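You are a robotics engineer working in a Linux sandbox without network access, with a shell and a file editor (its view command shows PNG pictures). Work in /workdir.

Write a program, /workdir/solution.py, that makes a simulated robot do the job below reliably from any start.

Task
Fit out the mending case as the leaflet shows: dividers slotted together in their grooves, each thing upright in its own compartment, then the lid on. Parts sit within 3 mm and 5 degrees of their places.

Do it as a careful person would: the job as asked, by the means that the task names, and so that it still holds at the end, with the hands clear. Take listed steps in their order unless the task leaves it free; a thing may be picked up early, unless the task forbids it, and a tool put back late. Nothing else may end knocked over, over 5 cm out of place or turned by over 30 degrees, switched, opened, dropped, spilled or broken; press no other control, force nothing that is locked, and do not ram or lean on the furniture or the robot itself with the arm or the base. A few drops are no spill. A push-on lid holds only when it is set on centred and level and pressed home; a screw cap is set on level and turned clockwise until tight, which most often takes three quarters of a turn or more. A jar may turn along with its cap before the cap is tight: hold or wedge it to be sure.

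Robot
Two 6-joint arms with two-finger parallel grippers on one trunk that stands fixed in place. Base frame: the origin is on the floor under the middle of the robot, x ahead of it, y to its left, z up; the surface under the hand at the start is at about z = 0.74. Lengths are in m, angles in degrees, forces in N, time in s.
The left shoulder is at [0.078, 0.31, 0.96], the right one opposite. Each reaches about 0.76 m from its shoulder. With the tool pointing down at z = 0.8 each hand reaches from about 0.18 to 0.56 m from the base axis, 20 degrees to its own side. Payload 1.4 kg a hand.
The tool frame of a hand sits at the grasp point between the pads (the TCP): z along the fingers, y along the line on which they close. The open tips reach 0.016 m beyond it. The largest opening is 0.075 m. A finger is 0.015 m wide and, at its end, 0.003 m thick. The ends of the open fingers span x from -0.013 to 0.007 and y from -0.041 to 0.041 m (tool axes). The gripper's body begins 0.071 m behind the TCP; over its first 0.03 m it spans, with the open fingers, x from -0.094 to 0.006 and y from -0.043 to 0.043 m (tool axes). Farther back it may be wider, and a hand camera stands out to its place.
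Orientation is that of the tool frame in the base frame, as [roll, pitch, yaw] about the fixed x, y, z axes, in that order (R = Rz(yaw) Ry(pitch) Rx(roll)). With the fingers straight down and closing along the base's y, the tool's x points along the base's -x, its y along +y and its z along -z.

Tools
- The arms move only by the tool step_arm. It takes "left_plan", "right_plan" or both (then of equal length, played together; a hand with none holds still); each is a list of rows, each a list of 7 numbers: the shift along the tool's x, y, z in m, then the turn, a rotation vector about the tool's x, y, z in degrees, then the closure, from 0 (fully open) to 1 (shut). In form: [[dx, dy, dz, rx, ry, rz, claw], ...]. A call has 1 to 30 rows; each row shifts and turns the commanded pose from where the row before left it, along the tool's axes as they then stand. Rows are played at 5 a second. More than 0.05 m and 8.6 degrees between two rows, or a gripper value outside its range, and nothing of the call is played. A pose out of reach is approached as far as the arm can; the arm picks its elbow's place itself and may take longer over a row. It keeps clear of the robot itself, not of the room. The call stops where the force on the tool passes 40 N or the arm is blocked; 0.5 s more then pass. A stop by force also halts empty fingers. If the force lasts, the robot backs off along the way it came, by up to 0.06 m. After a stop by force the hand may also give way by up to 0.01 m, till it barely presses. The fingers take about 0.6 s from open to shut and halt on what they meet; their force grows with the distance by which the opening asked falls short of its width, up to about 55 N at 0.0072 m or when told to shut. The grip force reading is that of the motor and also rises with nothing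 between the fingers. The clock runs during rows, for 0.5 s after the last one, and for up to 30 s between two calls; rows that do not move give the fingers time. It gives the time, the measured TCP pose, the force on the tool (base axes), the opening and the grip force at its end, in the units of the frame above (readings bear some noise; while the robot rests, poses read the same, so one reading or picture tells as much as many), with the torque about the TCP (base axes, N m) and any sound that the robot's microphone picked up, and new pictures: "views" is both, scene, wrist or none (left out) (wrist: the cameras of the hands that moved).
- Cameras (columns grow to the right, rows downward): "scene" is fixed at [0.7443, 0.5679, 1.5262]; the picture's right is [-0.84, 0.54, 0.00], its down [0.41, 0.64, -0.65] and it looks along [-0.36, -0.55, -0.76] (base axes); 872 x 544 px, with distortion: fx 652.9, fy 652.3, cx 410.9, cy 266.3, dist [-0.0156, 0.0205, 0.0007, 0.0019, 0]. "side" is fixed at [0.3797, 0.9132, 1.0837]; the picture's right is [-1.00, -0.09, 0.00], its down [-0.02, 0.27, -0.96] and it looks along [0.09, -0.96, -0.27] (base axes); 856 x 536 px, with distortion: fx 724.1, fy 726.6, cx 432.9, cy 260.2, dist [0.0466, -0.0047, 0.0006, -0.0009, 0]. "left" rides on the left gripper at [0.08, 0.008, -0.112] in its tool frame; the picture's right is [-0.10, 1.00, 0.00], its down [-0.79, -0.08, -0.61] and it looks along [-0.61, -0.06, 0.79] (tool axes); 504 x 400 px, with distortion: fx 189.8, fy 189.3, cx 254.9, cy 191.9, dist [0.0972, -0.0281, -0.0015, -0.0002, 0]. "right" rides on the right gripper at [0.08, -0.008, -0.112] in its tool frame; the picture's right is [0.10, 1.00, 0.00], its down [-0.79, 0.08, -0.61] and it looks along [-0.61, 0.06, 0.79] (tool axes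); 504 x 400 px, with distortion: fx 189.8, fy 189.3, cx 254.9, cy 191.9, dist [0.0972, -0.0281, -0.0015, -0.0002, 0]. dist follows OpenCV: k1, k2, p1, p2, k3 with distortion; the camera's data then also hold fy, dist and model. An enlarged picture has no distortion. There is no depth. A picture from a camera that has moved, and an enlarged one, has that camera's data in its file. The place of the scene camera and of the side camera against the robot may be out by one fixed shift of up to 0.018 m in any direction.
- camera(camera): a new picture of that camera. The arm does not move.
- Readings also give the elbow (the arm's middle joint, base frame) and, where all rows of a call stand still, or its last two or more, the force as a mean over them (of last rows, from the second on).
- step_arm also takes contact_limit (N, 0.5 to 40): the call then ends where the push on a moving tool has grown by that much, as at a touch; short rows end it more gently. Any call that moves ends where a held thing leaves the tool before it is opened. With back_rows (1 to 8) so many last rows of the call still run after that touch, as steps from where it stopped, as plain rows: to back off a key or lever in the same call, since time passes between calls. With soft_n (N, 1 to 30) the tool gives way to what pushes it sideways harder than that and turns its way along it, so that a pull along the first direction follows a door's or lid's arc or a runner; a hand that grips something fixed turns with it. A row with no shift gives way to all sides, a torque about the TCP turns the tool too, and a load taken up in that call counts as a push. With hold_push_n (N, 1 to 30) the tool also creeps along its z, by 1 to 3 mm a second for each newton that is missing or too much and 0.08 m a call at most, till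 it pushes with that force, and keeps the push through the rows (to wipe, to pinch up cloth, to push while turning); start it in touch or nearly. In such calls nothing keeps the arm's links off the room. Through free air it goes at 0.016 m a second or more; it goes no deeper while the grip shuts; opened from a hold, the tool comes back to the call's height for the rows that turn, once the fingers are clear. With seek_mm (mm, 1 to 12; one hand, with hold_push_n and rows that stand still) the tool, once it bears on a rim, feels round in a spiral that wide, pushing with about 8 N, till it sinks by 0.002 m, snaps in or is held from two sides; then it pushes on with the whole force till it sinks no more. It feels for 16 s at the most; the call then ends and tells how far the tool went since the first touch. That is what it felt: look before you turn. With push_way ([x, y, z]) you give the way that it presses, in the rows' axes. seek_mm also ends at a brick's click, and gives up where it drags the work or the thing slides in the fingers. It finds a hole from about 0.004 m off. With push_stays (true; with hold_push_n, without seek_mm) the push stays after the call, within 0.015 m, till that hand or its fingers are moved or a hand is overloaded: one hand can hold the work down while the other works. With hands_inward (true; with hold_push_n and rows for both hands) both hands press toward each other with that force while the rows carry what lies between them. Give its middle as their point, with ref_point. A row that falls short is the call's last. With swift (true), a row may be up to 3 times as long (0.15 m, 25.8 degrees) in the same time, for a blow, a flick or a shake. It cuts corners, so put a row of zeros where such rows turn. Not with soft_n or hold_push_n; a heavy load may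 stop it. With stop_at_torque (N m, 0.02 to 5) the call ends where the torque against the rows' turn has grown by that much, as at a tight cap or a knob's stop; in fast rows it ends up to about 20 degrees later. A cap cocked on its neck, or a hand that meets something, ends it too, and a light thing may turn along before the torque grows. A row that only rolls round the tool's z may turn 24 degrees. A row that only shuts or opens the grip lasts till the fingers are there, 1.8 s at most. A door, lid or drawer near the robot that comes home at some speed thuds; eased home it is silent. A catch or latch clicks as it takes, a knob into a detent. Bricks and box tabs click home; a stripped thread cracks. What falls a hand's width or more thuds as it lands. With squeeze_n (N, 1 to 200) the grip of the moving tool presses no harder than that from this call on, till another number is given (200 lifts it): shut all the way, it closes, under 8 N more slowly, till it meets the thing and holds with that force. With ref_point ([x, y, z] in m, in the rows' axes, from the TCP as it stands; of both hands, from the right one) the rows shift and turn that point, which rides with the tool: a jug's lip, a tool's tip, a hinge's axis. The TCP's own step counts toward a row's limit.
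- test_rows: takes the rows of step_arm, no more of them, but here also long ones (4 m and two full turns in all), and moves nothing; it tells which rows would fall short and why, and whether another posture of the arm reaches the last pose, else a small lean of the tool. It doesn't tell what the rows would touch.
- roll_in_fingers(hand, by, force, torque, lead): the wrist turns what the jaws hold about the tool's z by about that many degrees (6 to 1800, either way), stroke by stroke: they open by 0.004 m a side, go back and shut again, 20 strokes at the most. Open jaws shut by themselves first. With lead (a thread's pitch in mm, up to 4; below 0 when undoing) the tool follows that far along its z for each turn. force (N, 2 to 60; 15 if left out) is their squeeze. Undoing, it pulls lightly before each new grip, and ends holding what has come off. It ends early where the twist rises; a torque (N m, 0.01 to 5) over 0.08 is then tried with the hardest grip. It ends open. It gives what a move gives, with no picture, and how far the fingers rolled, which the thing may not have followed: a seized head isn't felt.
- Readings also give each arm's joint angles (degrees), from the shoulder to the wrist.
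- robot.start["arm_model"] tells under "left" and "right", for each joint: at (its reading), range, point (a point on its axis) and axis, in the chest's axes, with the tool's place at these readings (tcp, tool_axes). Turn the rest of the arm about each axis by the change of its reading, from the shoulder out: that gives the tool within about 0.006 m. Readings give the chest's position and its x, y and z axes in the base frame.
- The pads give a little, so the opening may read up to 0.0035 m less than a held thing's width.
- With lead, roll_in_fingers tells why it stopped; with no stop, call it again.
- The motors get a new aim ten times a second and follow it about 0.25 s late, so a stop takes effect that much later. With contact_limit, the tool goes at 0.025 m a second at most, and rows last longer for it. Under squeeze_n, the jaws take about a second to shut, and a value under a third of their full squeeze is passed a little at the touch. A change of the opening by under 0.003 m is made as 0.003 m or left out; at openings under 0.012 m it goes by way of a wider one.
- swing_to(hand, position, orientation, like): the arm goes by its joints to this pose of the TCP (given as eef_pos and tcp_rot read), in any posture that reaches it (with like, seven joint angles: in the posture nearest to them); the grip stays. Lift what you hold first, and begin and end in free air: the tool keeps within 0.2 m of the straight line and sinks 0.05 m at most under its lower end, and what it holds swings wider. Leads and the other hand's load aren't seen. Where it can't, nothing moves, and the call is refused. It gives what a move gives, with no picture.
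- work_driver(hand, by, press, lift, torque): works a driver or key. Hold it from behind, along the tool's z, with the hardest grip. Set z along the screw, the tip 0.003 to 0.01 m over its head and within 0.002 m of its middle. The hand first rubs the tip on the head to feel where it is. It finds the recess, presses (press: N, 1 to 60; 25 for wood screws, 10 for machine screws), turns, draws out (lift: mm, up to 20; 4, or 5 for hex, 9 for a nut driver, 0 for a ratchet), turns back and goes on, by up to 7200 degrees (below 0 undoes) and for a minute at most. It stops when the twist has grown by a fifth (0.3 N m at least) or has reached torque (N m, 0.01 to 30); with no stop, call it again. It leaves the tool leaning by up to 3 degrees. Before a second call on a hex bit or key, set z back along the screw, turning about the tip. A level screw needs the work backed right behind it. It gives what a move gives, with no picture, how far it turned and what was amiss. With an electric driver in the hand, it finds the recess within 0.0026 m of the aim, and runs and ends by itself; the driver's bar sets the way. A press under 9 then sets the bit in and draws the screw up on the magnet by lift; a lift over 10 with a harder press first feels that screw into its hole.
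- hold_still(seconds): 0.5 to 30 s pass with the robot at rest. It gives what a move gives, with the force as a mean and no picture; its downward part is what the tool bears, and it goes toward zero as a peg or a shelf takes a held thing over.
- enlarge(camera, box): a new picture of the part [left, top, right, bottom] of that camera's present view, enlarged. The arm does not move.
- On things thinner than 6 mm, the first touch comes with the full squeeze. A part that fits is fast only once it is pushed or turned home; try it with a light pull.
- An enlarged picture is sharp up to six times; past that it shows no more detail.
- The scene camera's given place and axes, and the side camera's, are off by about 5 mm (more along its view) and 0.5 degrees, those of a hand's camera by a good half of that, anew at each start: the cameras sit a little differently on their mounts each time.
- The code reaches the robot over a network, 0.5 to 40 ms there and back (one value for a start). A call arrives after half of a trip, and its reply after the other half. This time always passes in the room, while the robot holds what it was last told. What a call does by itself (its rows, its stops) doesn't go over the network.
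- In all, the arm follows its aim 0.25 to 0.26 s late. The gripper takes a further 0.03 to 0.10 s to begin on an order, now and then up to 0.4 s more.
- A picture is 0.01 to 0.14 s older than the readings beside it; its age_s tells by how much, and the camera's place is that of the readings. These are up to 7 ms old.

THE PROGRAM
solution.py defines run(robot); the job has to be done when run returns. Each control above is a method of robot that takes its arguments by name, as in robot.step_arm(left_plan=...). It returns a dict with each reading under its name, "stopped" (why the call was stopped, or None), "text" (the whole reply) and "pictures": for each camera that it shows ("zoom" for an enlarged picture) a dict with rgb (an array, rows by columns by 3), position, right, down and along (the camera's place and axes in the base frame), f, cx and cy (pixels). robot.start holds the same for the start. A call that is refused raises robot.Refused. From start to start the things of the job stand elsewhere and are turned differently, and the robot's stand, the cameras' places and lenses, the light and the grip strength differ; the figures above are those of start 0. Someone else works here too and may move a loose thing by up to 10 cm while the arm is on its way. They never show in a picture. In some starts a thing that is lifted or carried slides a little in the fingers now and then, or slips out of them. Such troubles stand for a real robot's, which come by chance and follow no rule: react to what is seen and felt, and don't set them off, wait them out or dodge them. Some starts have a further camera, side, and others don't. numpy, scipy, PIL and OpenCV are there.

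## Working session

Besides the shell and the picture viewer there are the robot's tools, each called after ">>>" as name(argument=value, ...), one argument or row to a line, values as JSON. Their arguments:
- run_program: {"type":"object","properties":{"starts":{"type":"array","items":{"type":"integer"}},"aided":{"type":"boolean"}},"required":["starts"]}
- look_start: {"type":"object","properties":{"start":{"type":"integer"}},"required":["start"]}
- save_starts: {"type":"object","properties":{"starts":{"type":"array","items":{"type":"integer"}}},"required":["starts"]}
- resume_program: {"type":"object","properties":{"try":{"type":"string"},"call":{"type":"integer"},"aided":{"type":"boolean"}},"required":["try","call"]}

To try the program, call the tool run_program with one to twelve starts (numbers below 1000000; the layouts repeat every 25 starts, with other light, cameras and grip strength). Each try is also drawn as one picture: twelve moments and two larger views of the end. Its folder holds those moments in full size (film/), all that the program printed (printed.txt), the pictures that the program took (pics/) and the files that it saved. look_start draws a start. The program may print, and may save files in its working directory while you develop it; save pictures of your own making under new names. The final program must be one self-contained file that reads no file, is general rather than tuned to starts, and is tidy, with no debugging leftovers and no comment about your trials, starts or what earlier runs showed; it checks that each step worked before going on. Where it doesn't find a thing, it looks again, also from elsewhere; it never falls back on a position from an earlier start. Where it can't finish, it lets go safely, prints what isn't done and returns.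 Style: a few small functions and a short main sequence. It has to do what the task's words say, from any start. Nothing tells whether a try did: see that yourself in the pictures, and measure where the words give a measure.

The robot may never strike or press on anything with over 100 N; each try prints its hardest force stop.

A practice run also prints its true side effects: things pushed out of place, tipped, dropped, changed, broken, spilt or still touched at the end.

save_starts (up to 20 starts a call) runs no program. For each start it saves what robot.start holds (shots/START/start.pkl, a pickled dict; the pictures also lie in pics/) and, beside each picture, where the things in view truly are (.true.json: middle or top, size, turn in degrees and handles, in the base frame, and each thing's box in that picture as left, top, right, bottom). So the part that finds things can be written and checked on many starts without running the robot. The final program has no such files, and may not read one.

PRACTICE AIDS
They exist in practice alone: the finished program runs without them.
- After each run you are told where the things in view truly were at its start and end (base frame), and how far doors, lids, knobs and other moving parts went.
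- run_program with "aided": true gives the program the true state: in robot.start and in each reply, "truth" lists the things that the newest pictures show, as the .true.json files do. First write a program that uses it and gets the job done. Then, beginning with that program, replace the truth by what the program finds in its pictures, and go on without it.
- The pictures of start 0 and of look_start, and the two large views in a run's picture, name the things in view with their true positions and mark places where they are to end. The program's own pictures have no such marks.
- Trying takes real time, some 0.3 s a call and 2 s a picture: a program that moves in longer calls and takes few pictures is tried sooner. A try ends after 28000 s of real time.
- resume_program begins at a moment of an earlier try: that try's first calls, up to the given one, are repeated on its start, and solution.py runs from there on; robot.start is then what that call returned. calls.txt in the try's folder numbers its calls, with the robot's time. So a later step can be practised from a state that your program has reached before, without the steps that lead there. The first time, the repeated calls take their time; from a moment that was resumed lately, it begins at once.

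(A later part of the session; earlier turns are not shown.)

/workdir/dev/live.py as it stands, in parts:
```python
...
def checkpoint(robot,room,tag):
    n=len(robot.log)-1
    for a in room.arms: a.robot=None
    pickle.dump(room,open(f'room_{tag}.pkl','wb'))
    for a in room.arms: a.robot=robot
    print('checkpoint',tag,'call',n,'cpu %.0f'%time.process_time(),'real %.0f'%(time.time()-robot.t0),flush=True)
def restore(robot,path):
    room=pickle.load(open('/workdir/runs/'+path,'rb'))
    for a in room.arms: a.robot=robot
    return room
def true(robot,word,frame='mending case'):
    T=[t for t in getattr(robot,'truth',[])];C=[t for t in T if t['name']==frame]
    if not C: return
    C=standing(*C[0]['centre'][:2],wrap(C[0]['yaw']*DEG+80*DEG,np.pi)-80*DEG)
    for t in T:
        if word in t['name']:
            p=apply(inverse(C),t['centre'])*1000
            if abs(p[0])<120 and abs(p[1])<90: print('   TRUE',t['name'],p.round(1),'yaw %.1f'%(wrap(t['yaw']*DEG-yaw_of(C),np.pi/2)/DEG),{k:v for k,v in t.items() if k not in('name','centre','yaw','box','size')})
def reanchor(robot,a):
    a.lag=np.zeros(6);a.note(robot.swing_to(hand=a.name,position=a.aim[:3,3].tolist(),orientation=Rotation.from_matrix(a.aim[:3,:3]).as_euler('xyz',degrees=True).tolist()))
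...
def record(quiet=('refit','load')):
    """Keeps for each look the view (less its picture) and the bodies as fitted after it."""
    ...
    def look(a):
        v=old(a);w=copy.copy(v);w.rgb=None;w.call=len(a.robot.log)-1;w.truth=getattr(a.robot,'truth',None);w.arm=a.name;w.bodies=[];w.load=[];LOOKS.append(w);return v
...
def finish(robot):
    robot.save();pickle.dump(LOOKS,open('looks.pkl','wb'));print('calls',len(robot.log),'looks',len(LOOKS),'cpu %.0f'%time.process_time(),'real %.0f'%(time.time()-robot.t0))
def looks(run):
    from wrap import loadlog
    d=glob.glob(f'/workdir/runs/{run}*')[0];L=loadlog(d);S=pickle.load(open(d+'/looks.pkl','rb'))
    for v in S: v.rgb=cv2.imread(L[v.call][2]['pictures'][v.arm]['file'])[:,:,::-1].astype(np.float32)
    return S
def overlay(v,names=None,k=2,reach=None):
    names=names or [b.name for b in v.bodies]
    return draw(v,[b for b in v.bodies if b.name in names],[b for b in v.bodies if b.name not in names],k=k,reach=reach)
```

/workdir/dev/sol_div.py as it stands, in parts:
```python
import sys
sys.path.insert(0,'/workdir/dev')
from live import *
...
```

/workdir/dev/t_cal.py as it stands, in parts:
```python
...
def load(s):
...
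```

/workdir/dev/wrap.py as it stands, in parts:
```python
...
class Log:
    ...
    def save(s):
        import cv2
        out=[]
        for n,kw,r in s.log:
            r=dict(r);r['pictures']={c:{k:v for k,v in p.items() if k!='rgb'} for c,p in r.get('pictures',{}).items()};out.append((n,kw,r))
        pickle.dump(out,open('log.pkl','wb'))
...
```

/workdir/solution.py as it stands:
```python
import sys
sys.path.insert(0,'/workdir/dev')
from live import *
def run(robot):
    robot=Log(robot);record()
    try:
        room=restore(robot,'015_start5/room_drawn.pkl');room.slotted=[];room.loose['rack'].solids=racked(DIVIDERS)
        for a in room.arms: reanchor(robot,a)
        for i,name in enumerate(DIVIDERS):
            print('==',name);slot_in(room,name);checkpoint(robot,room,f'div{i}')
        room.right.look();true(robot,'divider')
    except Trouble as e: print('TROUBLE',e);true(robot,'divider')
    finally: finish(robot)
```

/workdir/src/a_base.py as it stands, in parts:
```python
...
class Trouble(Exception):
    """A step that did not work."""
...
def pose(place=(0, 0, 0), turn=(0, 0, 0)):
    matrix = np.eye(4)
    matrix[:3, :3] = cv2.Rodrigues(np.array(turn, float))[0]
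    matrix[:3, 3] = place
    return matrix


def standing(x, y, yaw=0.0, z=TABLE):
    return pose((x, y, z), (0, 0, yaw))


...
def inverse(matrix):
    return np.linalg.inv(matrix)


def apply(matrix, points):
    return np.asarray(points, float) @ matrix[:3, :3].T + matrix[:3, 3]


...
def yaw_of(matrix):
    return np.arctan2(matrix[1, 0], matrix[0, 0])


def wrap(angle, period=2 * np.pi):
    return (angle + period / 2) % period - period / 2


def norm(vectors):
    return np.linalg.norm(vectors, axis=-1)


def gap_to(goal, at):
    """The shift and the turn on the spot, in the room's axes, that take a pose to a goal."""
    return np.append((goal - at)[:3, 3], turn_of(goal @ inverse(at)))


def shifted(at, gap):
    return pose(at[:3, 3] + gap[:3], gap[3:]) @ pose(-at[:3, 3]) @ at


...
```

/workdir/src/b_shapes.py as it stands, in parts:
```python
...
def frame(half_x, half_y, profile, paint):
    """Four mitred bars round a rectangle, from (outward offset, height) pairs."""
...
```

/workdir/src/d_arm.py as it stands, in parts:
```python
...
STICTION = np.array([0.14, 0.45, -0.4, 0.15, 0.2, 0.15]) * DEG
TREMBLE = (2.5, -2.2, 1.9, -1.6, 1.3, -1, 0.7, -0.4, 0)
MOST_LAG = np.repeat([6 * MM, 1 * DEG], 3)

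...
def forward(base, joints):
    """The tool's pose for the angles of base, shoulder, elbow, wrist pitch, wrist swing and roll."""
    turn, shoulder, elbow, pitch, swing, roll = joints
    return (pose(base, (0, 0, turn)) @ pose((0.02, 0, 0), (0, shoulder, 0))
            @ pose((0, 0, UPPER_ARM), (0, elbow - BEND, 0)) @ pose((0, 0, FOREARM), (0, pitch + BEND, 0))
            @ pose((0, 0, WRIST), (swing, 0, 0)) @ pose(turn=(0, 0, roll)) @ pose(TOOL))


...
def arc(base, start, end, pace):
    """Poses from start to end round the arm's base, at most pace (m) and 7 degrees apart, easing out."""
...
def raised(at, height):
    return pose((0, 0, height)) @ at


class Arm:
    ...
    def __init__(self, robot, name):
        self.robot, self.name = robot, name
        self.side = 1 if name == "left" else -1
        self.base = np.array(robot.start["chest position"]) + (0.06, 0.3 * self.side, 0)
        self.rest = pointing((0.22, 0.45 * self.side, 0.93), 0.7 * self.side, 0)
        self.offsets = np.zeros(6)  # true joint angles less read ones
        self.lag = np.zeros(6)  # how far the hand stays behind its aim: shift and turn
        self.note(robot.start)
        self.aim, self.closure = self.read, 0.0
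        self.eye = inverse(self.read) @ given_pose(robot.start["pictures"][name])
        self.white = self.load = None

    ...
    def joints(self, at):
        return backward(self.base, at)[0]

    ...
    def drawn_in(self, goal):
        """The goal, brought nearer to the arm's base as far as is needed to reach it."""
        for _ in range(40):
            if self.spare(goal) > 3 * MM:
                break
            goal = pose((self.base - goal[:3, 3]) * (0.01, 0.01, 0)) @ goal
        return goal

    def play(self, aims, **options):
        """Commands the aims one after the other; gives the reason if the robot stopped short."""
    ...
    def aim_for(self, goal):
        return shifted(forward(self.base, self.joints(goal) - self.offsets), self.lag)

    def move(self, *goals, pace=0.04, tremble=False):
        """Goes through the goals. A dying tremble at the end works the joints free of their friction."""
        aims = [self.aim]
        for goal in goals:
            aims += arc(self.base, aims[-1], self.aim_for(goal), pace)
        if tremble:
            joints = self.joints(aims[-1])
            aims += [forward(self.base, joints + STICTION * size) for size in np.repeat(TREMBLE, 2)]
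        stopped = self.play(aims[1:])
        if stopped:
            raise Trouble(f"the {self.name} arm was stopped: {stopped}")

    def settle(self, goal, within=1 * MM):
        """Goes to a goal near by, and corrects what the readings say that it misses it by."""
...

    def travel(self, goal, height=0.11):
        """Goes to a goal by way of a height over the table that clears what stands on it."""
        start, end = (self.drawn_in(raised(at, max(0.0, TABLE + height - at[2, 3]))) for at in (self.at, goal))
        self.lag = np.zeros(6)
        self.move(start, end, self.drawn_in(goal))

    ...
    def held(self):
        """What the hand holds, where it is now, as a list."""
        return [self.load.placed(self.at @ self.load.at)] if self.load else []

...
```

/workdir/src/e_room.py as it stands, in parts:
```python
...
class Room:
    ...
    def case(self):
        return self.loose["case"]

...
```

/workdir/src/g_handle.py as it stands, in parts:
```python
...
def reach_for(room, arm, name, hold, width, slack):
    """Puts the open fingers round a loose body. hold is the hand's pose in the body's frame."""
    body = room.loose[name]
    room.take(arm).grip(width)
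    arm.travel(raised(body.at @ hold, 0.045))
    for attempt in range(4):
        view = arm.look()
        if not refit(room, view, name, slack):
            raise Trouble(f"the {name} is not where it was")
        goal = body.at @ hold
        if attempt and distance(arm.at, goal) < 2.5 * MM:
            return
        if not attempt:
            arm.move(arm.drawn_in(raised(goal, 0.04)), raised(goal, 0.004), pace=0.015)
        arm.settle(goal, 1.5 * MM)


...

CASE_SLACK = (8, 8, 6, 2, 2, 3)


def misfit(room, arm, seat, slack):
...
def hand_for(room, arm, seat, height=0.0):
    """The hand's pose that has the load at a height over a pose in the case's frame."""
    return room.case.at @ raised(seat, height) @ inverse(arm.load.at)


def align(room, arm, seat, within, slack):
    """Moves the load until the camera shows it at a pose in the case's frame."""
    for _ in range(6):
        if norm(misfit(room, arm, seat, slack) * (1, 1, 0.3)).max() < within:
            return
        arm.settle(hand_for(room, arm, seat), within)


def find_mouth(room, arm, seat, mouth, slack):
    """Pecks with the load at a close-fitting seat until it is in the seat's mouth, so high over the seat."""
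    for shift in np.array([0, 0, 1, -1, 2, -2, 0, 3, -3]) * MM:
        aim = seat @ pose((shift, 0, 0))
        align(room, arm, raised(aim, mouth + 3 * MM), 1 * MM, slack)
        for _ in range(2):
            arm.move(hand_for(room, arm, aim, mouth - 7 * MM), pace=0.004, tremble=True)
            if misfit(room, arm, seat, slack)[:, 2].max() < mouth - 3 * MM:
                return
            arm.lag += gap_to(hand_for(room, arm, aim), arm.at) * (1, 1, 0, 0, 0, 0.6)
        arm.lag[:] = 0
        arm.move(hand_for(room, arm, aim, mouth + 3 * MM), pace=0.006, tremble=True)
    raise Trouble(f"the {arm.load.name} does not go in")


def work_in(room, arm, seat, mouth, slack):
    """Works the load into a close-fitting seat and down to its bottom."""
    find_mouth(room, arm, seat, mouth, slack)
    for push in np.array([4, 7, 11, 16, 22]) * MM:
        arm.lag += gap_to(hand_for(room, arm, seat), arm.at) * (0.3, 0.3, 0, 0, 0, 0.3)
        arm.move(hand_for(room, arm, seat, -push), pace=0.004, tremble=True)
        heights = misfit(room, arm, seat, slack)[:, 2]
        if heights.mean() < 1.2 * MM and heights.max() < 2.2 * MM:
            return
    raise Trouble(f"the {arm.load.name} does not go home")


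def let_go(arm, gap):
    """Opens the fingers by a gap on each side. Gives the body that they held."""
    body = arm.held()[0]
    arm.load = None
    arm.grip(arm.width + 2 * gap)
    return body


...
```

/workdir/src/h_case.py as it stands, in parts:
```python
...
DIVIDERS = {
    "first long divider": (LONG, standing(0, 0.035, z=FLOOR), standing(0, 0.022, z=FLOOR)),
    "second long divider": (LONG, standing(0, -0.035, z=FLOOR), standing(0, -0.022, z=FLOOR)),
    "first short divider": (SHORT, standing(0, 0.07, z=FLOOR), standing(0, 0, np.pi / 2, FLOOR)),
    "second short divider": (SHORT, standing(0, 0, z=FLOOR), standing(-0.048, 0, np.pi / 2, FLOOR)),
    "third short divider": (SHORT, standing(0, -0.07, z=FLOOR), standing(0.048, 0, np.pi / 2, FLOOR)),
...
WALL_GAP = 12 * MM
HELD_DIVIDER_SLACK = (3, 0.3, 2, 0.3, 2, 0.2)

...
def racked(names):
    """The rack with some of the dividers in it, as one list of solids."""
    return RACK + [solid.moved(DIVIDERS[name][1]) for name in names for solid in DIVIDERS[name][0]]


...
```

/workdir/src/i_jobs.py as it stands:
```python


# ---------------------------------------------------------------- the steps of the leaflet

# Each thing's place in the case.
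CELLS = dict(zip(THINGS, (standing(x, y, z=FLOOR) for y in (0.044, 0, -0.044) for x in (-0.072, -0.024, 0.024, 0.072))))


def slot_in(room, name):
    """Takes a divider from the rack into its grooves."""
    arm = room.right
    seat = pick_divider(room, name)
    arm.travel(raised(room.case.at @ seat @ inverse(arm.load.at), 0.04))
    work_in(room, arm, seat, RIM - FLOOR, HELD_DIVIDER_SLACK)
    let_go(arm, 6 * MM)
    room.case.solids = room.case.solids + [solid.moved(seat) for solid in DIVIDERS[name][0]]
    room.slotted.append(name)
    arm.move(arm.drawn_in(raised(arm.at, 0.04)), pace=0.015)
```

```bash
cd /workdir; for r in 014 016 017 018 019; do echo "#### $r"; sed -n '4,40p' runs/${r}_start5/solution.py | cut -c1-260; head -c 1300 runs/${r}_start5/printed.txt; done; cat dev/lagan.py
```

```text
#### 014
def run(robot):
    robot=Log(robot)
    try:
        room=restore(robot,'013_start5/room_survey.pkl')
        draw_case(room);checkpoint(robot,room,'drawn')
        name='first long divider';arm=room.right
        seat=pick_divider(room,name)
        arm.travel(raised(room.case.at@seat@inverse(arm.load.at),0.04))
        checkpoint(robot,room,'held')
        align(room,arm,raised(seat,0.026),1*MM,HELD_DIVIDER_SLACK);true(robot,'divider')
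        arm.move(room.case.at@seat@inverse(arm.load.at),pace=0.003,exact=True)
        v=arm.look();refit(room,v,'case',CASE_SLACK);refit_load(room,arm,v,HELD_DIVIDER_SLACK);true(robot,'divider')
    except Trouble as e: print('TROUBLE',e)
    finally: robot.save()
aside grey wool [0.3   0.095 0.74 ] 0.01 left
refit grey wool [ 0.6 -1.  -1.4] [ 0.001 -0.006  0.   ] 1.00 0.80
refit grey wool [-0.751  0.639  0.863] [-0.    -0.001  0.   ] 0.86 0.13
TROUBLE the grey wool is not where it was
#### 016
B=np.array([0.14,0.45,-0.4,0.15,0.2,0.15])*DEG
B2=np.array([0.14,0.45,0.4,0.15,0.2,0.15])*DEG
V=[(B,[],1),(B,np.linspace(3,.5,8),1),(B,np.linspace(5,1,10),1),(B2,np.linspace(3,.5,8),1),(B,np.linspace(2.5,.5,8),2),(B2,np.linspace(2.5,.5,8),2),(B,np.linspace(2,.6,6),3),(B,[1e-3]*10,2)]
def run(robot):
    robot=Log(robot)
    try:
        a=restore(robot,'015_start5/room_held.pkl').right
        g=raised(a.aim,0.012);q=a.joints(g);rec=[]
        for b,amps,hold in V:
            E=[]
            for d in [(0,0,6),(0,0,-6),(4,0,0),(-4,0,0),(0,4,3),(0,-4,-3),(2,2,-2),(-2,-2,2)]:
                aims=arc(a.base,a.aim,pose(np.array(d)*MM)@g,.02)+[pose(np.array(d)*MM)@g]+arc(a.base,pose(np.array(d)*MM)@g,g,.012)
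                for i,k in enumerate(amps): aims+=[forward(a.base,q+b*k*(-1)**i)]*hold
                a.play(aims+[g]);J=np.array(robot.log[-1][2]['right_joint angles'])[[0,1,3,4]]
                E.append(np.r_[(a.read-g)[:3,3]/MM,turn_of(a.read@inverse(g))/DEG,J-q[:4]/DEG])
            E=np.array(E);rec.append(E);print('mean',E.mean(0)[:3],'sd',E.std(0))
        print(rec[0][:,[0,1,2,6,7,8,9]])
    finally: robot.save()
mean [-0.   -0.65 -1.2 ] sd [0.67 0.83 3.35 0.25 0.38 0.1  0.05 0.52 0.41 0.36]
mean [-0.19 -0.3  -0.12] sd [0.95 0.72 1.6  0.11 0.16 0.11 0.06 0.15 0.48 0.26]
mean [-0.58 -0.8  -3.1 ] sd [0.48 0.66 1.44 0.12 0.11 0.12 0.07 0.33 0.48 0.33]
mean [ 0.46 -1.48 -3.16] sd [0.98 0.89 2.16 0.11 0.22 0.11 0.12 0.19 0.45 0.26]
mean [ 0.1  -2.22 -2.53] sd [0.59 0.28 1.09 0.11 0.11 0.08 0.04 0.18 0.32 0.21]
mean [-0.93 -2.11 -3.95] sd [1.1  0.93 2.33 0.14 0.16 0.1  0.08 0.27 0.46 0.23]
mean [-1.88 -2.6  -4.66] sd [0.6  0.55 1.83 0.09 0.13 0.11 0.03 0.21 0.54 0.35]
mean [-1.41 -2.77 -4.4 ] sd [0.99 0.64 3.12 0.23 0.34 0.06 0.03 0.39 0.33 0.28]
[[ 0.27 -1.08  0.43 -0.12  0.09 -0.44  0.49]
 [ 0.37 -1.18 -2.37 -0.12  0.09  0.16 -0.21]
 [-0.23 -2.28 -5.27 -0.12  0.79 -0.64  0.69]
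 [ 1.37  0.62  4.53 -0.02 -0.61  0.26 -0.21]
 [-0.43 -0.38 -4.57 -0.02  0.99 -0.94  0.69]
 [-0.13 -0.08  0.93 -0.02 -0.11 -0.04  0.19]
 [-1.13 -0.68 -4.77 -0.02  0.79 -0.74  0.69]
 [-0.13 -0.08  1.53 -0.02 -0.11 -0.24  0.29]]
#### 017
B=np.array([0.12,0,0,0.25,0.25,0.25])*DEG
def gap(a,b): return np.r_[(a-b)[:3,3],turn_of(a@inverse(b))]
def trim(a,goal,amps,hold):
    q=a.joints(a.aim);J=np.column_stack([gap(forward(a.base,q+1e-4*e),forward(a.base,q))/1e-4 for e in np.eye(6)])*(B>0)
    W=np.array([1/MM,1/MM,0,.3/DEG,.3/DEG,2/DEG]);q=q+np.linalg.lstsq(J*W[:,None],gap(goal,a.read)*W,rcond=None)[0]
    aims=[forward(a.base,q)]
    for i,k in enumerate(amps): aims+=[forward(a.base,q+B*k*(-1)**i)]*hold
    a.play(aims+[forward(a.base,q)])
def sink(a,d,pace): a.play(arc(a.base,a.aim,raised(a.aim,-d),pace))
V=[([],1),(np.linspace(3,.5,8),1),(np.linspace(2.5,.5,8),2)]
def run(robot):
    robot=Log(robot)
    try:
        a=restore(robot,'015_start5/room_held.pkl').right
        a.note(robot._r.swing_to(hand='right',position=a.aim[:3,3].tolist(),orientation=Rotation.from_matrix(a.aim[:3,:3]).as_euler('xyz',degrees=True).tolist()))
        g0=raised(a.aim,0.025);rng=np.random.default_rng(0)
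        for amps,hold in V:
            R=[]
            for i in range(8):
                g=pose((-.02*i,0,0))@g0;E=[];S=np.array([MM]*3+[DEG]*3)
                a.play(arc(a.base,a.aim,raised(g,0.03),.04)+arc(a.base,raised(g,0.03),g,.008));E.append(gap(a.read,g)/S)
                g=pose(np.r_[rng.normal(size=2)*1.5*MM,0])@g@pose(turn=(0,0,rng.normal()*.4*DEG))
                for k in range(2): trim(a,g,amps,hold);E.append(gap(a.read,g)/S)
                for d in(.005,.02):
                    b=a.read;sink(a,d,.002 if d<.01 else .004);E.append(gap(a.read,raised(b,-d))/S)
                R.append(E)
            R=np.array(R);print('rms',np.sqrt((R**2).mean(0))[:,[0,1,2,5]].ravel());print('  z',R[:,:,2].mean(0))
        print(R[:,3,:3].ravel())
    finally: robot.save()
rms [1.52 0.86 2.82 0.14 1.05 0.52 1.48 0.12 1.15 0.43 2.14 0.09 1.01 0.48 2.37 0.1  0.67 0.52 1.91 0.07]
  z [ 1.    0.05 -0.06  1.74  1.28]
rms [1.15 0.58 2.85 0.15 1.35 0.71 1.34 0.19 0.63 0.6  1.09 0.15 0.64 0.83 2.78 0.06 0.54 0.43 1.24 0.04]
  z [ 1.32 -0.12 -0.45  2.45  0.69]
rms [0.67 0.44 3.09 0.13 0.76 0.46 1.05 0.17 0.84 0.48 0.7  0.13 0.6  0.9  2.84 0.08 0.38 0.95 0.58 0.11]
  z [ 1.98 -0.28 -0.43  2.67  0.19]
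[ 1.  -0.3  2.2  0.4  0.   0.8  0.8  0.5  3.3 -0.3  0.1  2.3  0.2  1.3  3.9 -0.3 -0.5  2.8  0.9  1.9  3.8  0.2  0.8  2.3]
#### 018
import lib
def state(robot,room,arm,seat,tag):
    v=arm.look();refit(room,v,'case',CASE_SLACK);refit_load(room,arm,v,HELD_DIVIDER_SLACK)
    E=apply(inverse(seat)@inverse(room.case.at)@arm.held()[0].at,[(-.0965,0,0),(.0965,0,0)])/MM-[(-96.5,0,0),(96.5,0,0)]
    print(tag,'near',E[0].round(1),'far',E[1].round(1),'below aim %.1f'%((arm.at-arm.aim_for(arm.at)+arm.at-arm.at)[2,3]*0+(arm.read-arm.aim)[2,3]/MM),[r for n,k,r in robot.log if 'right_ft_force' in r][-1]['right_ft_force'],(room.case.at[:2,3]/MM).round(1));r
def run(robot):
    robot=Log(robot);lib.note=lambda *a:None
    try:
        room=restore(robot,'015_start5/room_held.pkl');arm=room.right;reanchor(robot,arm)
        seat=facing(arm,room.case.at,DIVIDERS['first long divider'][2])
        for off in [(0,0),(0,0),(0,0),(0,1.5),(0,-1.5),(1.5,0),(-1.5,0)]:
            s=seat@pose((off[0]*MM,off[1]*MM,0));print('--',off)
            align(room,arm,raised(s,0.026),1*MM,HELD_DIVIDER_SLACK);state(robot,room,arm,seat,'over')
            arm.move(room.case.at@raised(s,0.013)@inverse(arm.load.at),pace=0.0015);state(robot,room,arm,seat,'down')
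            arm.move(raised(arm.at,0.035),pace=0.005)
    except Trouble as e: print('TROUBLE',e)
    finally: robot.save()
-- (0, 0)
over near [-0.2  0.4 24.9] far [-0.2  0.4 25.6] below aim -1.7 [-1.0, 0.1, -1.4] [472.4  71.8]
down near [ 0.6 -0.1 20.2] far [ 0.6 -0.2 21.7] below aim 6.2 [-1.2, 0.2, 1.4] [472.3  71.8]
-- (0, 0)
over near [ 0.6  0.2 27.1] far [ 0.6  0.5 26.8] below aim -0.6 [-1.8, -1.1, -0.4] [472.3  71.7]
down near [ 2.4 -2.6 21.4] far [ 2.4 -2.1 22.8] below aim 8.1 [5.2, 3.0, 2.5] [472.   72.2]
-- (0, 0)
over near [-0.4  0.  27. ] far [-0.4 -0.  26.4] below aim 0.9 [-2.4, -2.5, 0.0] [472.5  71.3]
down near [-0.2 -0.5 21.1] far [-0.2 -0.8 22.2] below aim 8.9 [3.1, 0.7, 2.7] [472.   72.2]
-- (0, 1.5)
over near [ 0.1  1.3 25.8] far [ 0.1  1.2 24.9] below aim -2.9 [2.0, 0.5, 0.1] [472.6  71.7]
down near [ 0.6  0.4 20.1] far [ 0.6  0.3 20. ] below aim 4.0 [0.8, 0.8, 0.4] [472.7  71.4]
-- (0, -1.5)
over near [-0.3 -1.3 24. ] far [-0.3 -0.9 26.2] below aim -1.4 [1.0, 1.0, -0.6] [472.2  72.2]
down near [-1.1 -2.6 20.8] far [-1.1 -2.9 21.6] below aim 6.6 [0.5, 0.3, 1.3] [471.6  72.9]
-- (1.5, 0)
over near [ 1.4  0.8 25.3] far [ 1.4  0.1 25.7] below aim -0.5 [-2.3, -2.5, -1.1] [472.3  71.9]
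down near [ 2.5 -2.5 20.9] far [ 2.5 -2.6 21.8] below aim 7.2 [-0.6, -0.3, 2.4] [472.6  71.4]
-- (-1.5, 0)
over near [-1.  -0.2 28.3] far [-1.  -0.4 27.3] below aim -1.5 [1.2, 1.3, 0.3] [472.3  71.7]
down#### 019
import lib
def state(robot,room,arm,seat,tag):
    v=arm.look();refit(room,v,'case',CASE_SLACK);refit_load(room,arm,v,HELD_DIVIDER_SLACK)
    E=apply(inverse(seat)@inverse(room.case.at)@arm.held()[0].at,[(-.0965,0,0),(.0965,0,0)])/MM-[(-96.5,0,0),(96.5,0,0)]
    print(tag,'near',E[0].round(1),'far',E[1].round(1),'below aim %.1f'%((arm.at-arm.aim_for(arm.at)+arm.at-arm.at)[2,3]*0+(arm.read-arm.aim)[2,3]/MM),[r for n,k,r in robot.log if 'right_ft_force' in r][-1]['right_ft_force'],(room.case.at[:2,3]/MM).round(1));r
def run(robot):
    robot=Log(robot);lib.note=lambda *a:None
    try:
        room=restore(robot,'015_start5/room_held.pkl');arm=room.right;reanchor(robot,arm)
        seat=facing(arm,room.case.at,DIVIDERS['first long divider'][2])
        for off in [(0,0),(0,2),(2,-2)]:
            s=seat@pose((off[0]*MM,off[1]*MM,0));print('--',off)
            align(room,arm,raised(s,0.025),1*MM,HELD_DIVIDER_SLACK);state(robot,room,arm,seat,'over')
            way=(arm.at[:3,:3].T@[0,0,-1]).round(3).tolist()
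            r=robot.step_arm(right_plan=[[0,0,0,0,0,0,1.0]]*10,hold_push_n=8,seek_mm=4,push_way=way);arm.note(r);print(r['stopped'],[l for l in r['text'].split('\n') if not l.startswith(('left','right','chest'))])
            state(robot,room,arm,seat,'seek');true(robot,'divider')
            v=arm.look();u=v.pixels(apply(room.case.at@seat,[(-.094,0,.022)]))[0];robot.enlarge(camera='right',box=[int(u[0]-50),int(u[1]-40),int(u[0]+50),int(u[1]+40)])
            arm.aim=arm.read;arm.play(arc(arm.base,arm.aim,raised(arm.aim,0.05),.005));arm.aim=arm.read;reanchor(robot,arm)
    except Trouble as e: print('TROUBLE',e)
    finally: robot.save()
-- (0, 0)
over near [-0.7 -0.  24.1] far [-0.7 -0.5 24.9] below aim -0.6 [-1.2, -0.6, -0.6] [472.1  71.9]
stopped in row 10 (right hand): it sank and bears again, or is held from two sides; the commanded pose is now the measured one ['t: 251.8', 'the right tool went since the first touch: [0.0005, 0.0035, -0.0121]', 'stopped in row 10 (right hand): it sank and bears again, or is held from two sides; the commanded pose is now the measured one']
seek near [ 6.2 -6.6  2.8] far [ 5.1 -4.4 24.1] below aim -13.8 [2.6, 1.2, -0.5] [471.7  73. ]
   TRUE long divider [-3.8 26.9 31. ] yaw 1.0 {'tilt': 8, 'foot_top_z': [0.748, 0.794]}
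-- (0, 2)
over near [ 0.7  2.  26. ] far [ 0.7  1.8 26.4] below aim 1.9 [-2.2, -0.5, -0.4] [472.5  71.6]
None ['t: 344.4', 'the right tool went since the first touch: [0.0002, 0.0004, -0.0009]']
seek near [ 3.3 -1.4 -6.6] far [2.6 1.4 9.9] below aim -28.6 [-0.3, -0.6, 10.2] [473.3  71.1]
   TRUE long divider [-0.7 21.4 17. ] yaw 0.0 {'tilt': 2, 'foot_top_z': [0.746, 0.768]}
-- (2, -2)
over near [ 4.2 -4.9 26.6] far [ 4.2 -4.1 27. ] below aim -2.3 [-1.5, -0.4, -0.3] [472.8  67.8]
None ['t: 442.4', 'the right tool went since the first touch: [0.0, -0.0005, -0.001]']
seek near [ 14.7 -19.4  -0.9] far [12.5 -7.6 26.2] below aim -24.0 [-2.1, -0.5, 10.0] [472.6  65.9from lib import *
from wrap import *
class R: pass
def series(d,name):
    L=pickle.load(open(d+'/log.pkl','rb'));r=R();r.start=L[0][2];a=Arm(r,name);aim=a.read;out=[]
    for n,kw,rep in L[1:]:
        if n=='swing_to' and kw['hand']==name: aim=a.rest;a.note(rep);out.append((a.joints(aim),a.joints(a.read),aim,a.read,rep,0))
        if n=='step_arm' and name+'_plan' in kw:
            for row in kw[name+'_plan']: aim=aim@pose(row[:3],np.array(row[3:6])*DEG)
            a.note(rep);out.append((a.joints(aim),a.joints(a.read),aim,a.read,rep,len(kw[name+'_plan'])))
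    return out
if __name__=='__main__':
    S=series('runs/011_start1','right')
    print(S[-1][4]['text'][:900])
    for i in range(len(S)-31,len(S)-11):
        q,r=S[i][:2];q0,r0=S[i-1][:2]
        print(S[i][5],'dcmd',(q-q0)/DEG,'dread',(r-r0)/DEG,'lag',(q-r)/DEG)
```

```bash
cd /workdir; dev/py - <<'EOF'
from live import *
S=looks('022')
for i,v in enumerate(S):
    if v.load and 'short' in v.load[0] and i%3==0:
        B={b.name:b for b in v.bodies};L=B[v.load[0]];H=inverse(v.hand.at)@L.at;P=apply(inverse(H),PAD)
        T=[t for t in v.truth if t['name']=='short divider' and t['centre'][1]>0];C=[t for t in v.truth if t['name']=='mending case'][0];C=standing(*C['centre'][:2],C['yaw']*DEG)
        print(i,'pad in divider',(P/MM).round(1),'tilt %.1f'%(np.arccos(-H[2,2])/DEG),'est',(apply(inverse(B['case'].at)@L.at,(0,0,.011))/MM).round(1),'true',(apply(inverse(C),T[0]['centre'])/MM).round(1),T[0]['tilt'])
im=[overlay(S[i],['case','first short divider'],3,2)[:900,500:1000] for i in (70,100,114,116)]
cv2.imwrite('view/m.png',np.hstack(im))
EOF
```

```text
72 pad in divider [ 0.7  0.  20.2] tilt 26.0 est [-0.5 -1.8 40.3] true [-0.  0. 40.] 0
75 pad in divider [ 0.9  0.  20. ] tilt 26.1 est [ 0.6  0.7 40.7] true [ 1.5  2.8 40. ] 1
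78 pad in divider [ 1.2  0.  19.9] tilt 26.2 est [-1.3 -0.5 40.1] true [-1.7  2.3 39. ] 1
81 pad in divider [ 1.4  0.  19.7] tilt 26.2 est [-0.3  0.3 37.5] true [-0.5  3.1 37. ] 2
84 pad in divider [ 1.7  0.  19.2] tilt 26.1 est [-1.2  0.3 41.9] true [-1.5  3.3 41. ] 1
87 pad in divider [ 1.3 -0.  18.7] tilt 25.9 est [ 0.4  0.1 37.9] true [ 0.5  3.  36. ] 3
90 pad in divider [ 2.   0.  18.7] tilt 25.8 est [-0.4  1.5 38.1] true [-0.4  4.1 36. ] 2
93 pad in divider [ 2.5  0.  18.7] tilt 26.2 est [-0.6  0.6 40.7] true [-0.4  4.1 39. ] 1
96 pad in divider [ 1.   0.  18.1] tilt 26.3 est [ 0.   2.3 42.4] true [ 0.6  4.  40. ] 3
99 pad in divider [ 1.9  0.1 18.5] tilt 26.3 est [-0.6  0.  41.3] true [-0.5  3.1 39. ] 1
102 pad in divider [ 2.6  0.  18.4] tilt 25.9 est [-0.2  0.3 37.5] true [-0.4  4.1 36. ] 3
105 pad in divider [ 1.4  0.1 17.9] tilt 26.4 est [-0.1  2.5 43. ] true [-0.2  5.1 40. ] 1
108 pad in divider [ 2.8  0.1 18.2] tilt 25.8 est [-0.5  3.2 38.5] true [-0.9  7.2 36. ] 2
111 pad in divider [ 1.6  0.1 17.6] tilt 26.4 est [-0.8  5.8 42.9] true [-0.7  8.2 40. ] 2
114 pad in divider [ 1.5  0.1 17.2] tilt 26.0 est [-0.5  5.2 38.6] true [-0.7  8.2 36. ] 3
117 pad in divider [ 1.9  0.1 17.5] tilt 26.4 est [ 0.4 -3.5 31.7] true [ 0.8 -1.1 29. ] 2
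120 pad in divider [ 3.1  0.  17.9] tilt 27.2 est [-0.3 -4.  20.1] true [-0.  0. 18.] 1
```

View /workdir/view/m.png

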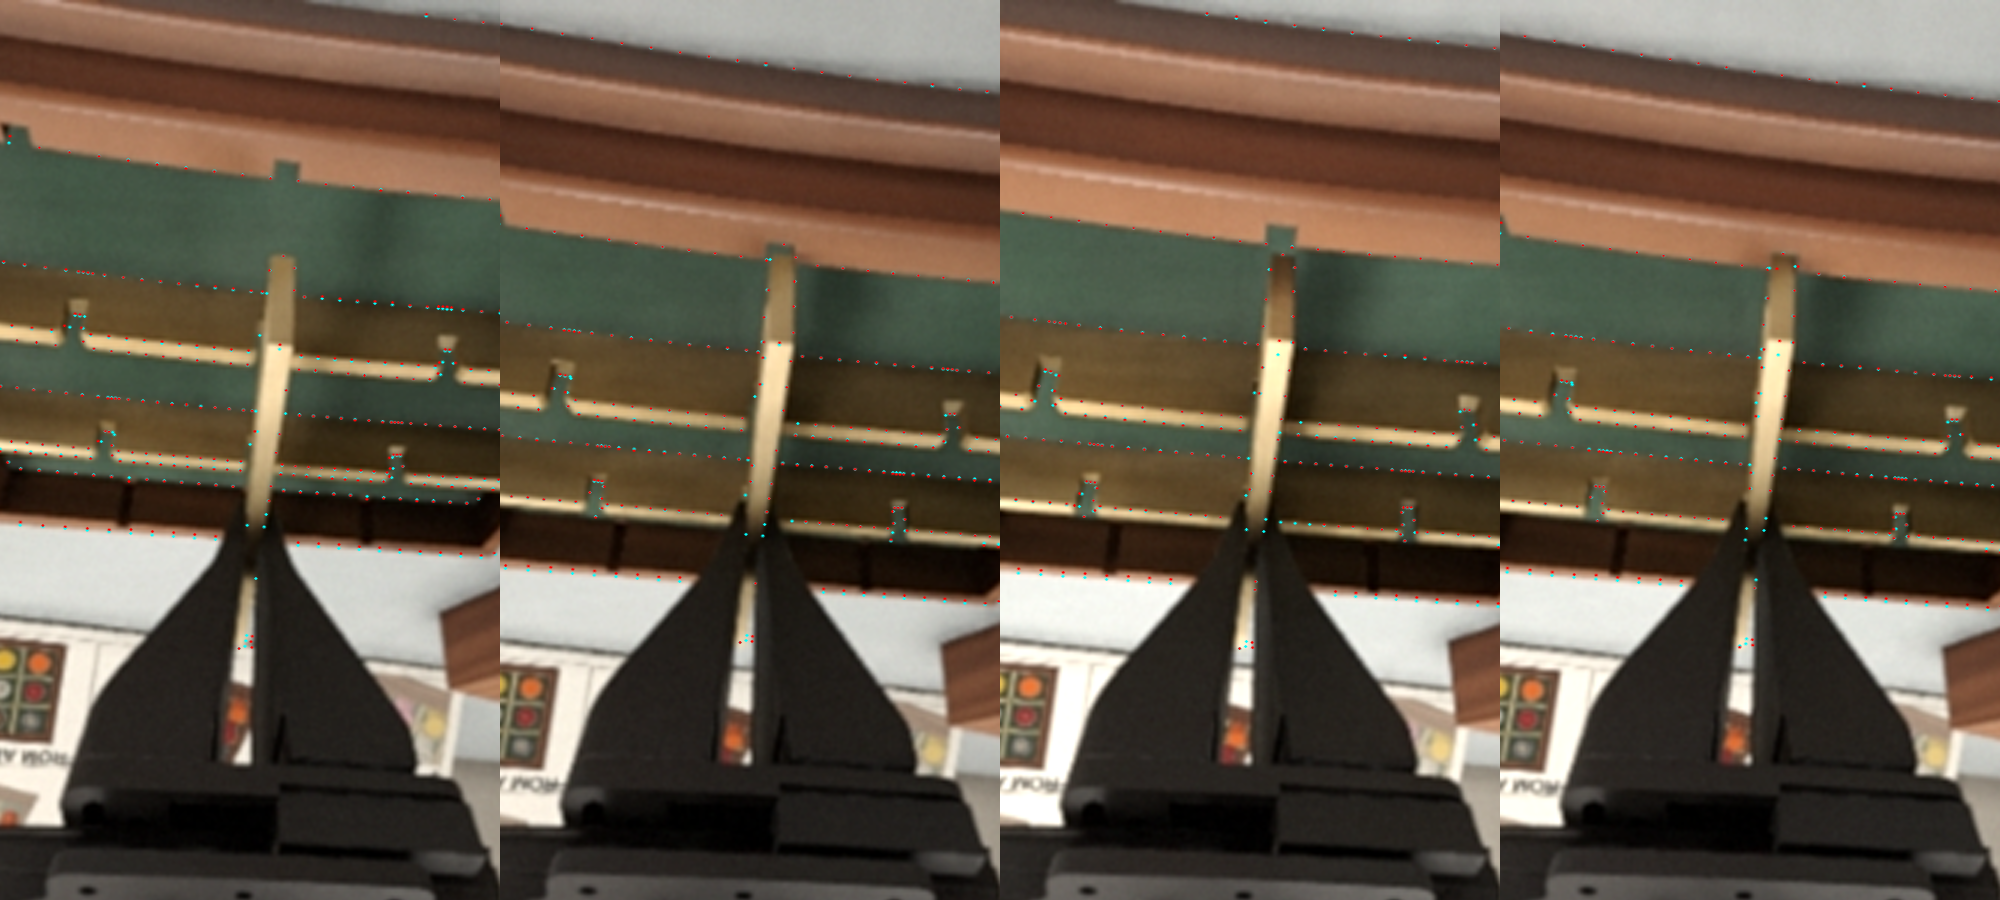

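```bash
cd /workdir; grep checkpoint runs/022_start5/printed.txt; cat > solution.py <<'EOF'
import sys
sys.path.insert(0,'/workdir/dev')
from live import *
W=np.array([0.5,0,0,0,0.7,0.7])*DEG
def approach(a,goal,h,wind,pace):
    top=a.aim_for(raised(goal,h));aims=[a.aim]
    aims+=arc(a.base,aims[-1],forward(a.base,a.joints(raised(top,.004))+W*wind),.015)
    aims+=[top]+arc(a.base,top,a.aim_for(goal),pace);a.play(aims[1:])
def run(robot):
    robot=Log(robot);S=np.array([MM]*3+[DEG]*3)
    try:
        room=restore(robot,'015_start5/room_held.pkl');a=room.right;reanchor(robot,a)
        g0=raised(a.aim,0.02)
        for h,wind,pace in[(.018,0,.005),(.018,1,.005),(.018,1,.003),(.028,1,.007)]:
            R=[]
            for i in range(6):
                g=pose((-.02*i,-.01*i,0))@g0@pose(-PAD*0);g=shifted(g,np.array([0,0,0,0,0,-(i%2)*70*DEG]));E=[]
                a.lag=np.zeros(6);a.move(raised(g,.03))
                for k in range(4):
                    approach(a,g,h,wind,pace);m=gap_to(g,a.at);E.append(m/S)
                    if k<3: a.lag=a.lag+m*np.repeat([.9 if k==0 else .6,.7 if k==0 else .4],3)
                g=raised(g,-.008);a.move(g,pace=pace);E.append(gap_to(g,a.at)/S);R.append(E)
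            R=np.array(R);print((h,wind,pace),'rms xy z yaw');r=np.sqrt((R**2).mean(0));print(np.column_stack([r[:,:3],r[:,5]]).round(2).tolist())
    finally: robot.save()
EOF
```

```text
checkpoint div0 call 74 cpu 9 real 169
checkpoint div1 call 162 cpu 19 real 388
```

>>> resume_program(
  try="015_start5",
  call=99,
  aided=true,
)

```text
start 5: the program ran to its end; ended at 589 s after 145 calls; force stops 0; side effects: mc long0 is still touched; picture: runs/023_start5/film.png
truly, at the start (base frame, m): mending case middle [0.574, 0.069, 0.754], turned -81.0 degrees; long divider middle [0.525, -0.12, 0.757], turned 178.0 degrees; long divider middle [0.523, -0.19, 0.757], turned 178.0 degrees; short divider middle [0.527, -0.085, 0.757], turned 178.0 degrees; short divider middle [0.524, -0.155, 0.757], turned 178.0 degrees; short divider middle [0.522, -0.225, 0.757], turned 178.0 degrees; grey darning wool middle [0.4, 0.139, 0.761], turned -26.0 degrees; brown darning wool middle [0.397, 0.321, 0.761], turned 147.0 degrees; blue darning wool middle [0.381, -0.198, 0.761], turned -95.0 degrees; black darning wool middle [0.345, -0.127, 0.761], turned 42.0 degrees; red button tube middle [0.338, 0.173, 0.762], turned 1.0 degrees; white button tube middle [0.334, 0.371, 0.762], turned 14.0 degrees; green button tube middle [0.607, -0.297, 0.762], turned 166.0 degrees; purple needle case middle [0.318, -0.029, 0.763], turned 86.0 degrees; orange pin pot middle [0.382, 0.251, 0.758], turned -36.0 degrees; yellow beeswax block middle [0.304, 0.233, 0.757], turned -147.0 degrees
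truly, at the end (base frame, m): mending case middle [0.479, 0.071, 0.754], turned -81.0 degrees; long divider middle [0.435, 0.017, 0.815], turned -151.0 degrees; long divider middle [0.523, -0.19, 0.757], turned 178.0 degrees; short divider middle [0.527, -0.085, 0.757], turned 178.0 degrees; short divider middle [0.524, -0.155, 0.757], turned 178.0 degrees; short divider middle [0.522, -0.225, 0.757], turned 178.0 degrees; grey darning wool middle [0.306, 0.101, 0.761], turned -40.0 degrees; brown darning wool middle [0.397, 0.321, 0.761], turned 147.0 degrees; blue darning wool middle [0.381, -0.198, 0.761], turned -95.0 degrees; black darning wool middle [0.345, -0.127, 0.761], turned 42.0 degrees; red button tube middle [0.338, 0.173, 0.762], turned 1.0 degrees; white button tube middle [0.334, 0.371, 0.762], turned 14.0 degrees; green button tube middle [0.607, -0.297, 0.762], turned 166.0 degrees; purple needle case middle [0.318, -0.029, 0.763], turned 86.0 degrees; orange pin pot middle [0.382, 0.251, 0.758], turned -36.0 degrees; yellow beeswax block middle [0.304, 0.233, 0.757], turned -147.0 degrees
(0.018, 0, 0.005) rms xy z yaw
[[0.38, 0.85, 2.83, 0.15], [0.47, 0.66, 1.13, 0.13], [0.41, 0.46, 0.83, 0.11], [0.51, 0.59, 1.16, 0.09], [0.41, 0.5, 0.97, 0.11]]
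(0.018, 1, 0.005) rms xy z yaw
[[0.67, 0.66, 3.1, 0.16], [0.89, 0.41, 1.03, 0.2], [0.38, 0.64, 0.88, 0.09], [0.42, 0.4, 0.63, 0.09], [0.47, 0.47, 1.37, 0.13]]
(0.018, 1, 0.003) rms xy z yaw
[[0.69, 0.62, 2.86, 0.18], [0.28, 0.6, 1.24, 0.16], [0.27, 0.33, 0.94, 0.1], [0.47, 0.68, 1.49, 0.15], [0.65, 0.53, 2.42, 0.14]]
(0.028, 1, 0.007) rms xy z yaw
[[0.58, 0.77, 3.17, 0.18], [0.63, 0.57, 0.91, 0.14], [0.4, 0.33, 1.18, 0.12], [0.74, 0.52, 0.99, 0.21], [0.34, 0.45, 0.58, 0.2]]
```

```bash
cd /workdir; python3 - <<'EOF'
p='/workdir/src/d_arm.py';s=open(p).read()
old=s[s.index('    def move(self'):s.index('    def travel(')]
new='''    def follow(self, aims):
        stopped = self.play(aims)
        if stopped:
            raise Trouble(f"the {self.name} arm was stopped: {stopped}")

    def move(self, *goals, pace=0.04):
        aims = [self.aim]
        for goal in goals:
            aims += arc(self.base, aims[-1], self.aim_for(goal), pace)
        self.follow(aims[1:])

    def sink(self, goal, within=np.inf):
        """Comes down on a goal. Friction holds the hand back alike each time, so the miss is allowed for next time."""
        for _ in range(4):
            top, end = self.aim_for(self.drawn_in(raised(goal, RUN_UP))), self.aim_for(goal)
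            self.follow(arc(self.base, self.aim, top, 0.015) + arc(self.base, top, end, 0.005))
            miss = gap_to(goal, self.at)
            self.lag = np.clip(self.lag + miss * np.repeat([0.6, 0.4], 3), -MOST_LAG, MOST_LAG)
            if norm(miss[:3] * (1, 1, 0.3)) < within:
                break

    def tremble(self):
        """A dying tremble of all joints, which works a part past what it catches on."""
        joints = self.joints(self.aim)
        self.follow([forward(self.base, joints + STICTION * size) for size in np.repeat(TREMBLE, 2)])

'''
s=s.replace(old,new)
s=s.replace("MOST_LAG = np","RUN_UP = 20 * MM\nUSUAL_LAG = np.array([0, 0, -2.5 * MM, 0, 0, 0])\nMOST_LAG = np")
s=s.replace('''        self.lag = np.zeros(6)
        self.move(start, end''','''        self.lag = USUAL_LAG
        self.move(start, end''')
s=s.replace("self.lag = np.zeros(6)  # how far","self.lag = USUAL_LAG  # how far")
open(p,'w').write(s)

p='/workdir/src/g_handle.py';s=open(p).read()
s=s.replace('''        if not attempt:
            arm.move(arm.drawn_in(raised(goal, 0.04)), raised(goal, 0.004), pace=0.015)
        arm.settle(goal, 1.5 * MM)
''','''        if not attempt:
            arm.move(arm.drawn_in(raised(goal, 0.045)))
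        arm.sink(goal, 2 * MM)
''')
old=s[s.index('def align(room'):s.index('def let_go')]
new='''def find_mouth(room, arm, seat, mouth, slack):
    """Pecks with the load at a close-fitting seat until it is in the seat's mouth, so high over the seat."""
    for shift in SHIFTS:
        aim = seat @ pose((shift, 0, 0))
        arm.sink(hand_for(room, arm, aim, mouth + 4 * MM), 0.9 * MM)
        arm.move(hand_for(room, arm, aim, mouth - 7 * MM), pace=0.005)
        if misfit(room, arm, seat, slack)[:, 2].max() < mouth - 3 * MM:
            return
    raise Trouble(f"the {arm.load.name} does not go in")


def work_in(room, arm, seat, mouth, slack):
    """Works the load into a close-fitting seat and down to its bottom."""
    find_mouth(room, arm, seat, mouth, slack)
    for attempt, push in enumerate(np.array([6, 6, 10, 16, 22]) * MM):
        arm.move(hand_for(room, arm, seat, -push), pace=0.005)
        if attempt:
            arm.tremble()
        heights = misfit(room, arm, seat, slack)[:, 2]
        if heights.mean() < 1.2 * MM and heights.max() < 2.2 * MM:
            return
    raise Trouble(f"the {arm.load.name} does not go home")


'''
s=s.replace(old,new)
s=s.replace("CASE_SLACK = (8, 8, 6, 2, 2, 3)\n","CASE_SLACK = (8, 8, 6, 2, 2, 3)\nSHIFTS = np.array([0, 0, -0.7, 0.7, 0, -1.4, 1.4, -0.7, 0.7, -2.2, 2.2, 0, -3, 3, -1.4, 1.4, -4, 4]) * MM\n")
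open(p,'w').write(s)
p='/workdir/src/h_case.py';s=open(p).read()
s=s.replace("HELD_DIVIDER_SLACK = (3, 0.3, 2, 0.3, 2, 0.2)","FRESH_DIVIDER_SLACK, HELD_DIVIDER_SLACK = (1, 0.3, 0.5, 0.3, 0.3, 0.2), (0.05, 0.3, 1.5, 0.3, 1.5, 0.2)")
open(p,'w').write(s)
p='/workdir/src/i_jobs.py';s=open(p).read()
s=s.replace('''    arm.travel(raised(room.case.at @ seat @ inverse(arm.load.at), 0.04))
''','''    arm.travel(hand_for(room, arm, seat, 0.045))
    misfit(room, arm, seat, FRESH_DIVIDER_SLACK)
    arm.sink(hand_for(room, arm, seat, 0.028))
    misfit(room, arm, seat, HELD_DIVIDER_SLACK)
''')
open(p,'w').write(s)
EOF
cat >> dev/live.py <<'EOF'
def versus(robot,room,body):
    """True less estimated middle of a body, in the case's frame."""
    T=robot.truth;C=[t for t in T if t['name']=='mending case']
    if not C: return None
    y=C[0]['yaw']*DEG;y+=np.pi*round(wrap(yaw_of(room.case.at)-y)/np.pi);C=standing(*C[0]['centre'][:2],y)
    c=np.concatenate([s.corners for s in body.solids]);e=apply(inverse(room.case.at)@body.at,(c.min(0)+c.max(0))/2)
    d=min((apply(inverse(C),t['centre'])-e for t in T if t['name']!='mending case'),key=norm,default=np.ones(3))
    return d/MM if norm(d)<.015 else None
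def watch_misfit():
    old=lib.misfit
    def misfit(room,arm,seat,*a,**k):
        m=old(room,arm,seat,*a,**k);d=versus(arm.robot,room,arm.held()[0]);R=seat[:3,:3];n=m@R/MM
        print('  x %.1f y %.1f..%.1f z %.1f..%.1f'%(n[:,0].mean(),n[:,1].min(),n[:,1].max(),n[:,2].min(),n[:,2].max()),'' if d is None else 'true-est %s'%(d@R).round(1));return m
    lib.misfit=misfit
EOF
cat > solution.py <<'EOF'
import sys
sys.path.insert(0,'/workdir/dev')
from live import *
def run(robot):
    robot=Log(robot);record(('refit','load','miss'));watch_misfit()
    try:
        room=restore(robot,'015_start5/room_drawn.pkl');room.slotted=[];room.loose['rack'].solids=racked(DIVIDERS)
        for a in room.arms: reanchor(robot,a)
        for i,name in enumerate(DIVIDERS):
            print('==',name);slot_in(room,name);checkpoint(robot,room,f'div{i}')
        room.right.look();true(robot,'divider')
    except Trouble as e: print('TROUBLE',e);true(robot,'divider')
    finally: finish(robot)
EOF
```

```text
(no output)
```

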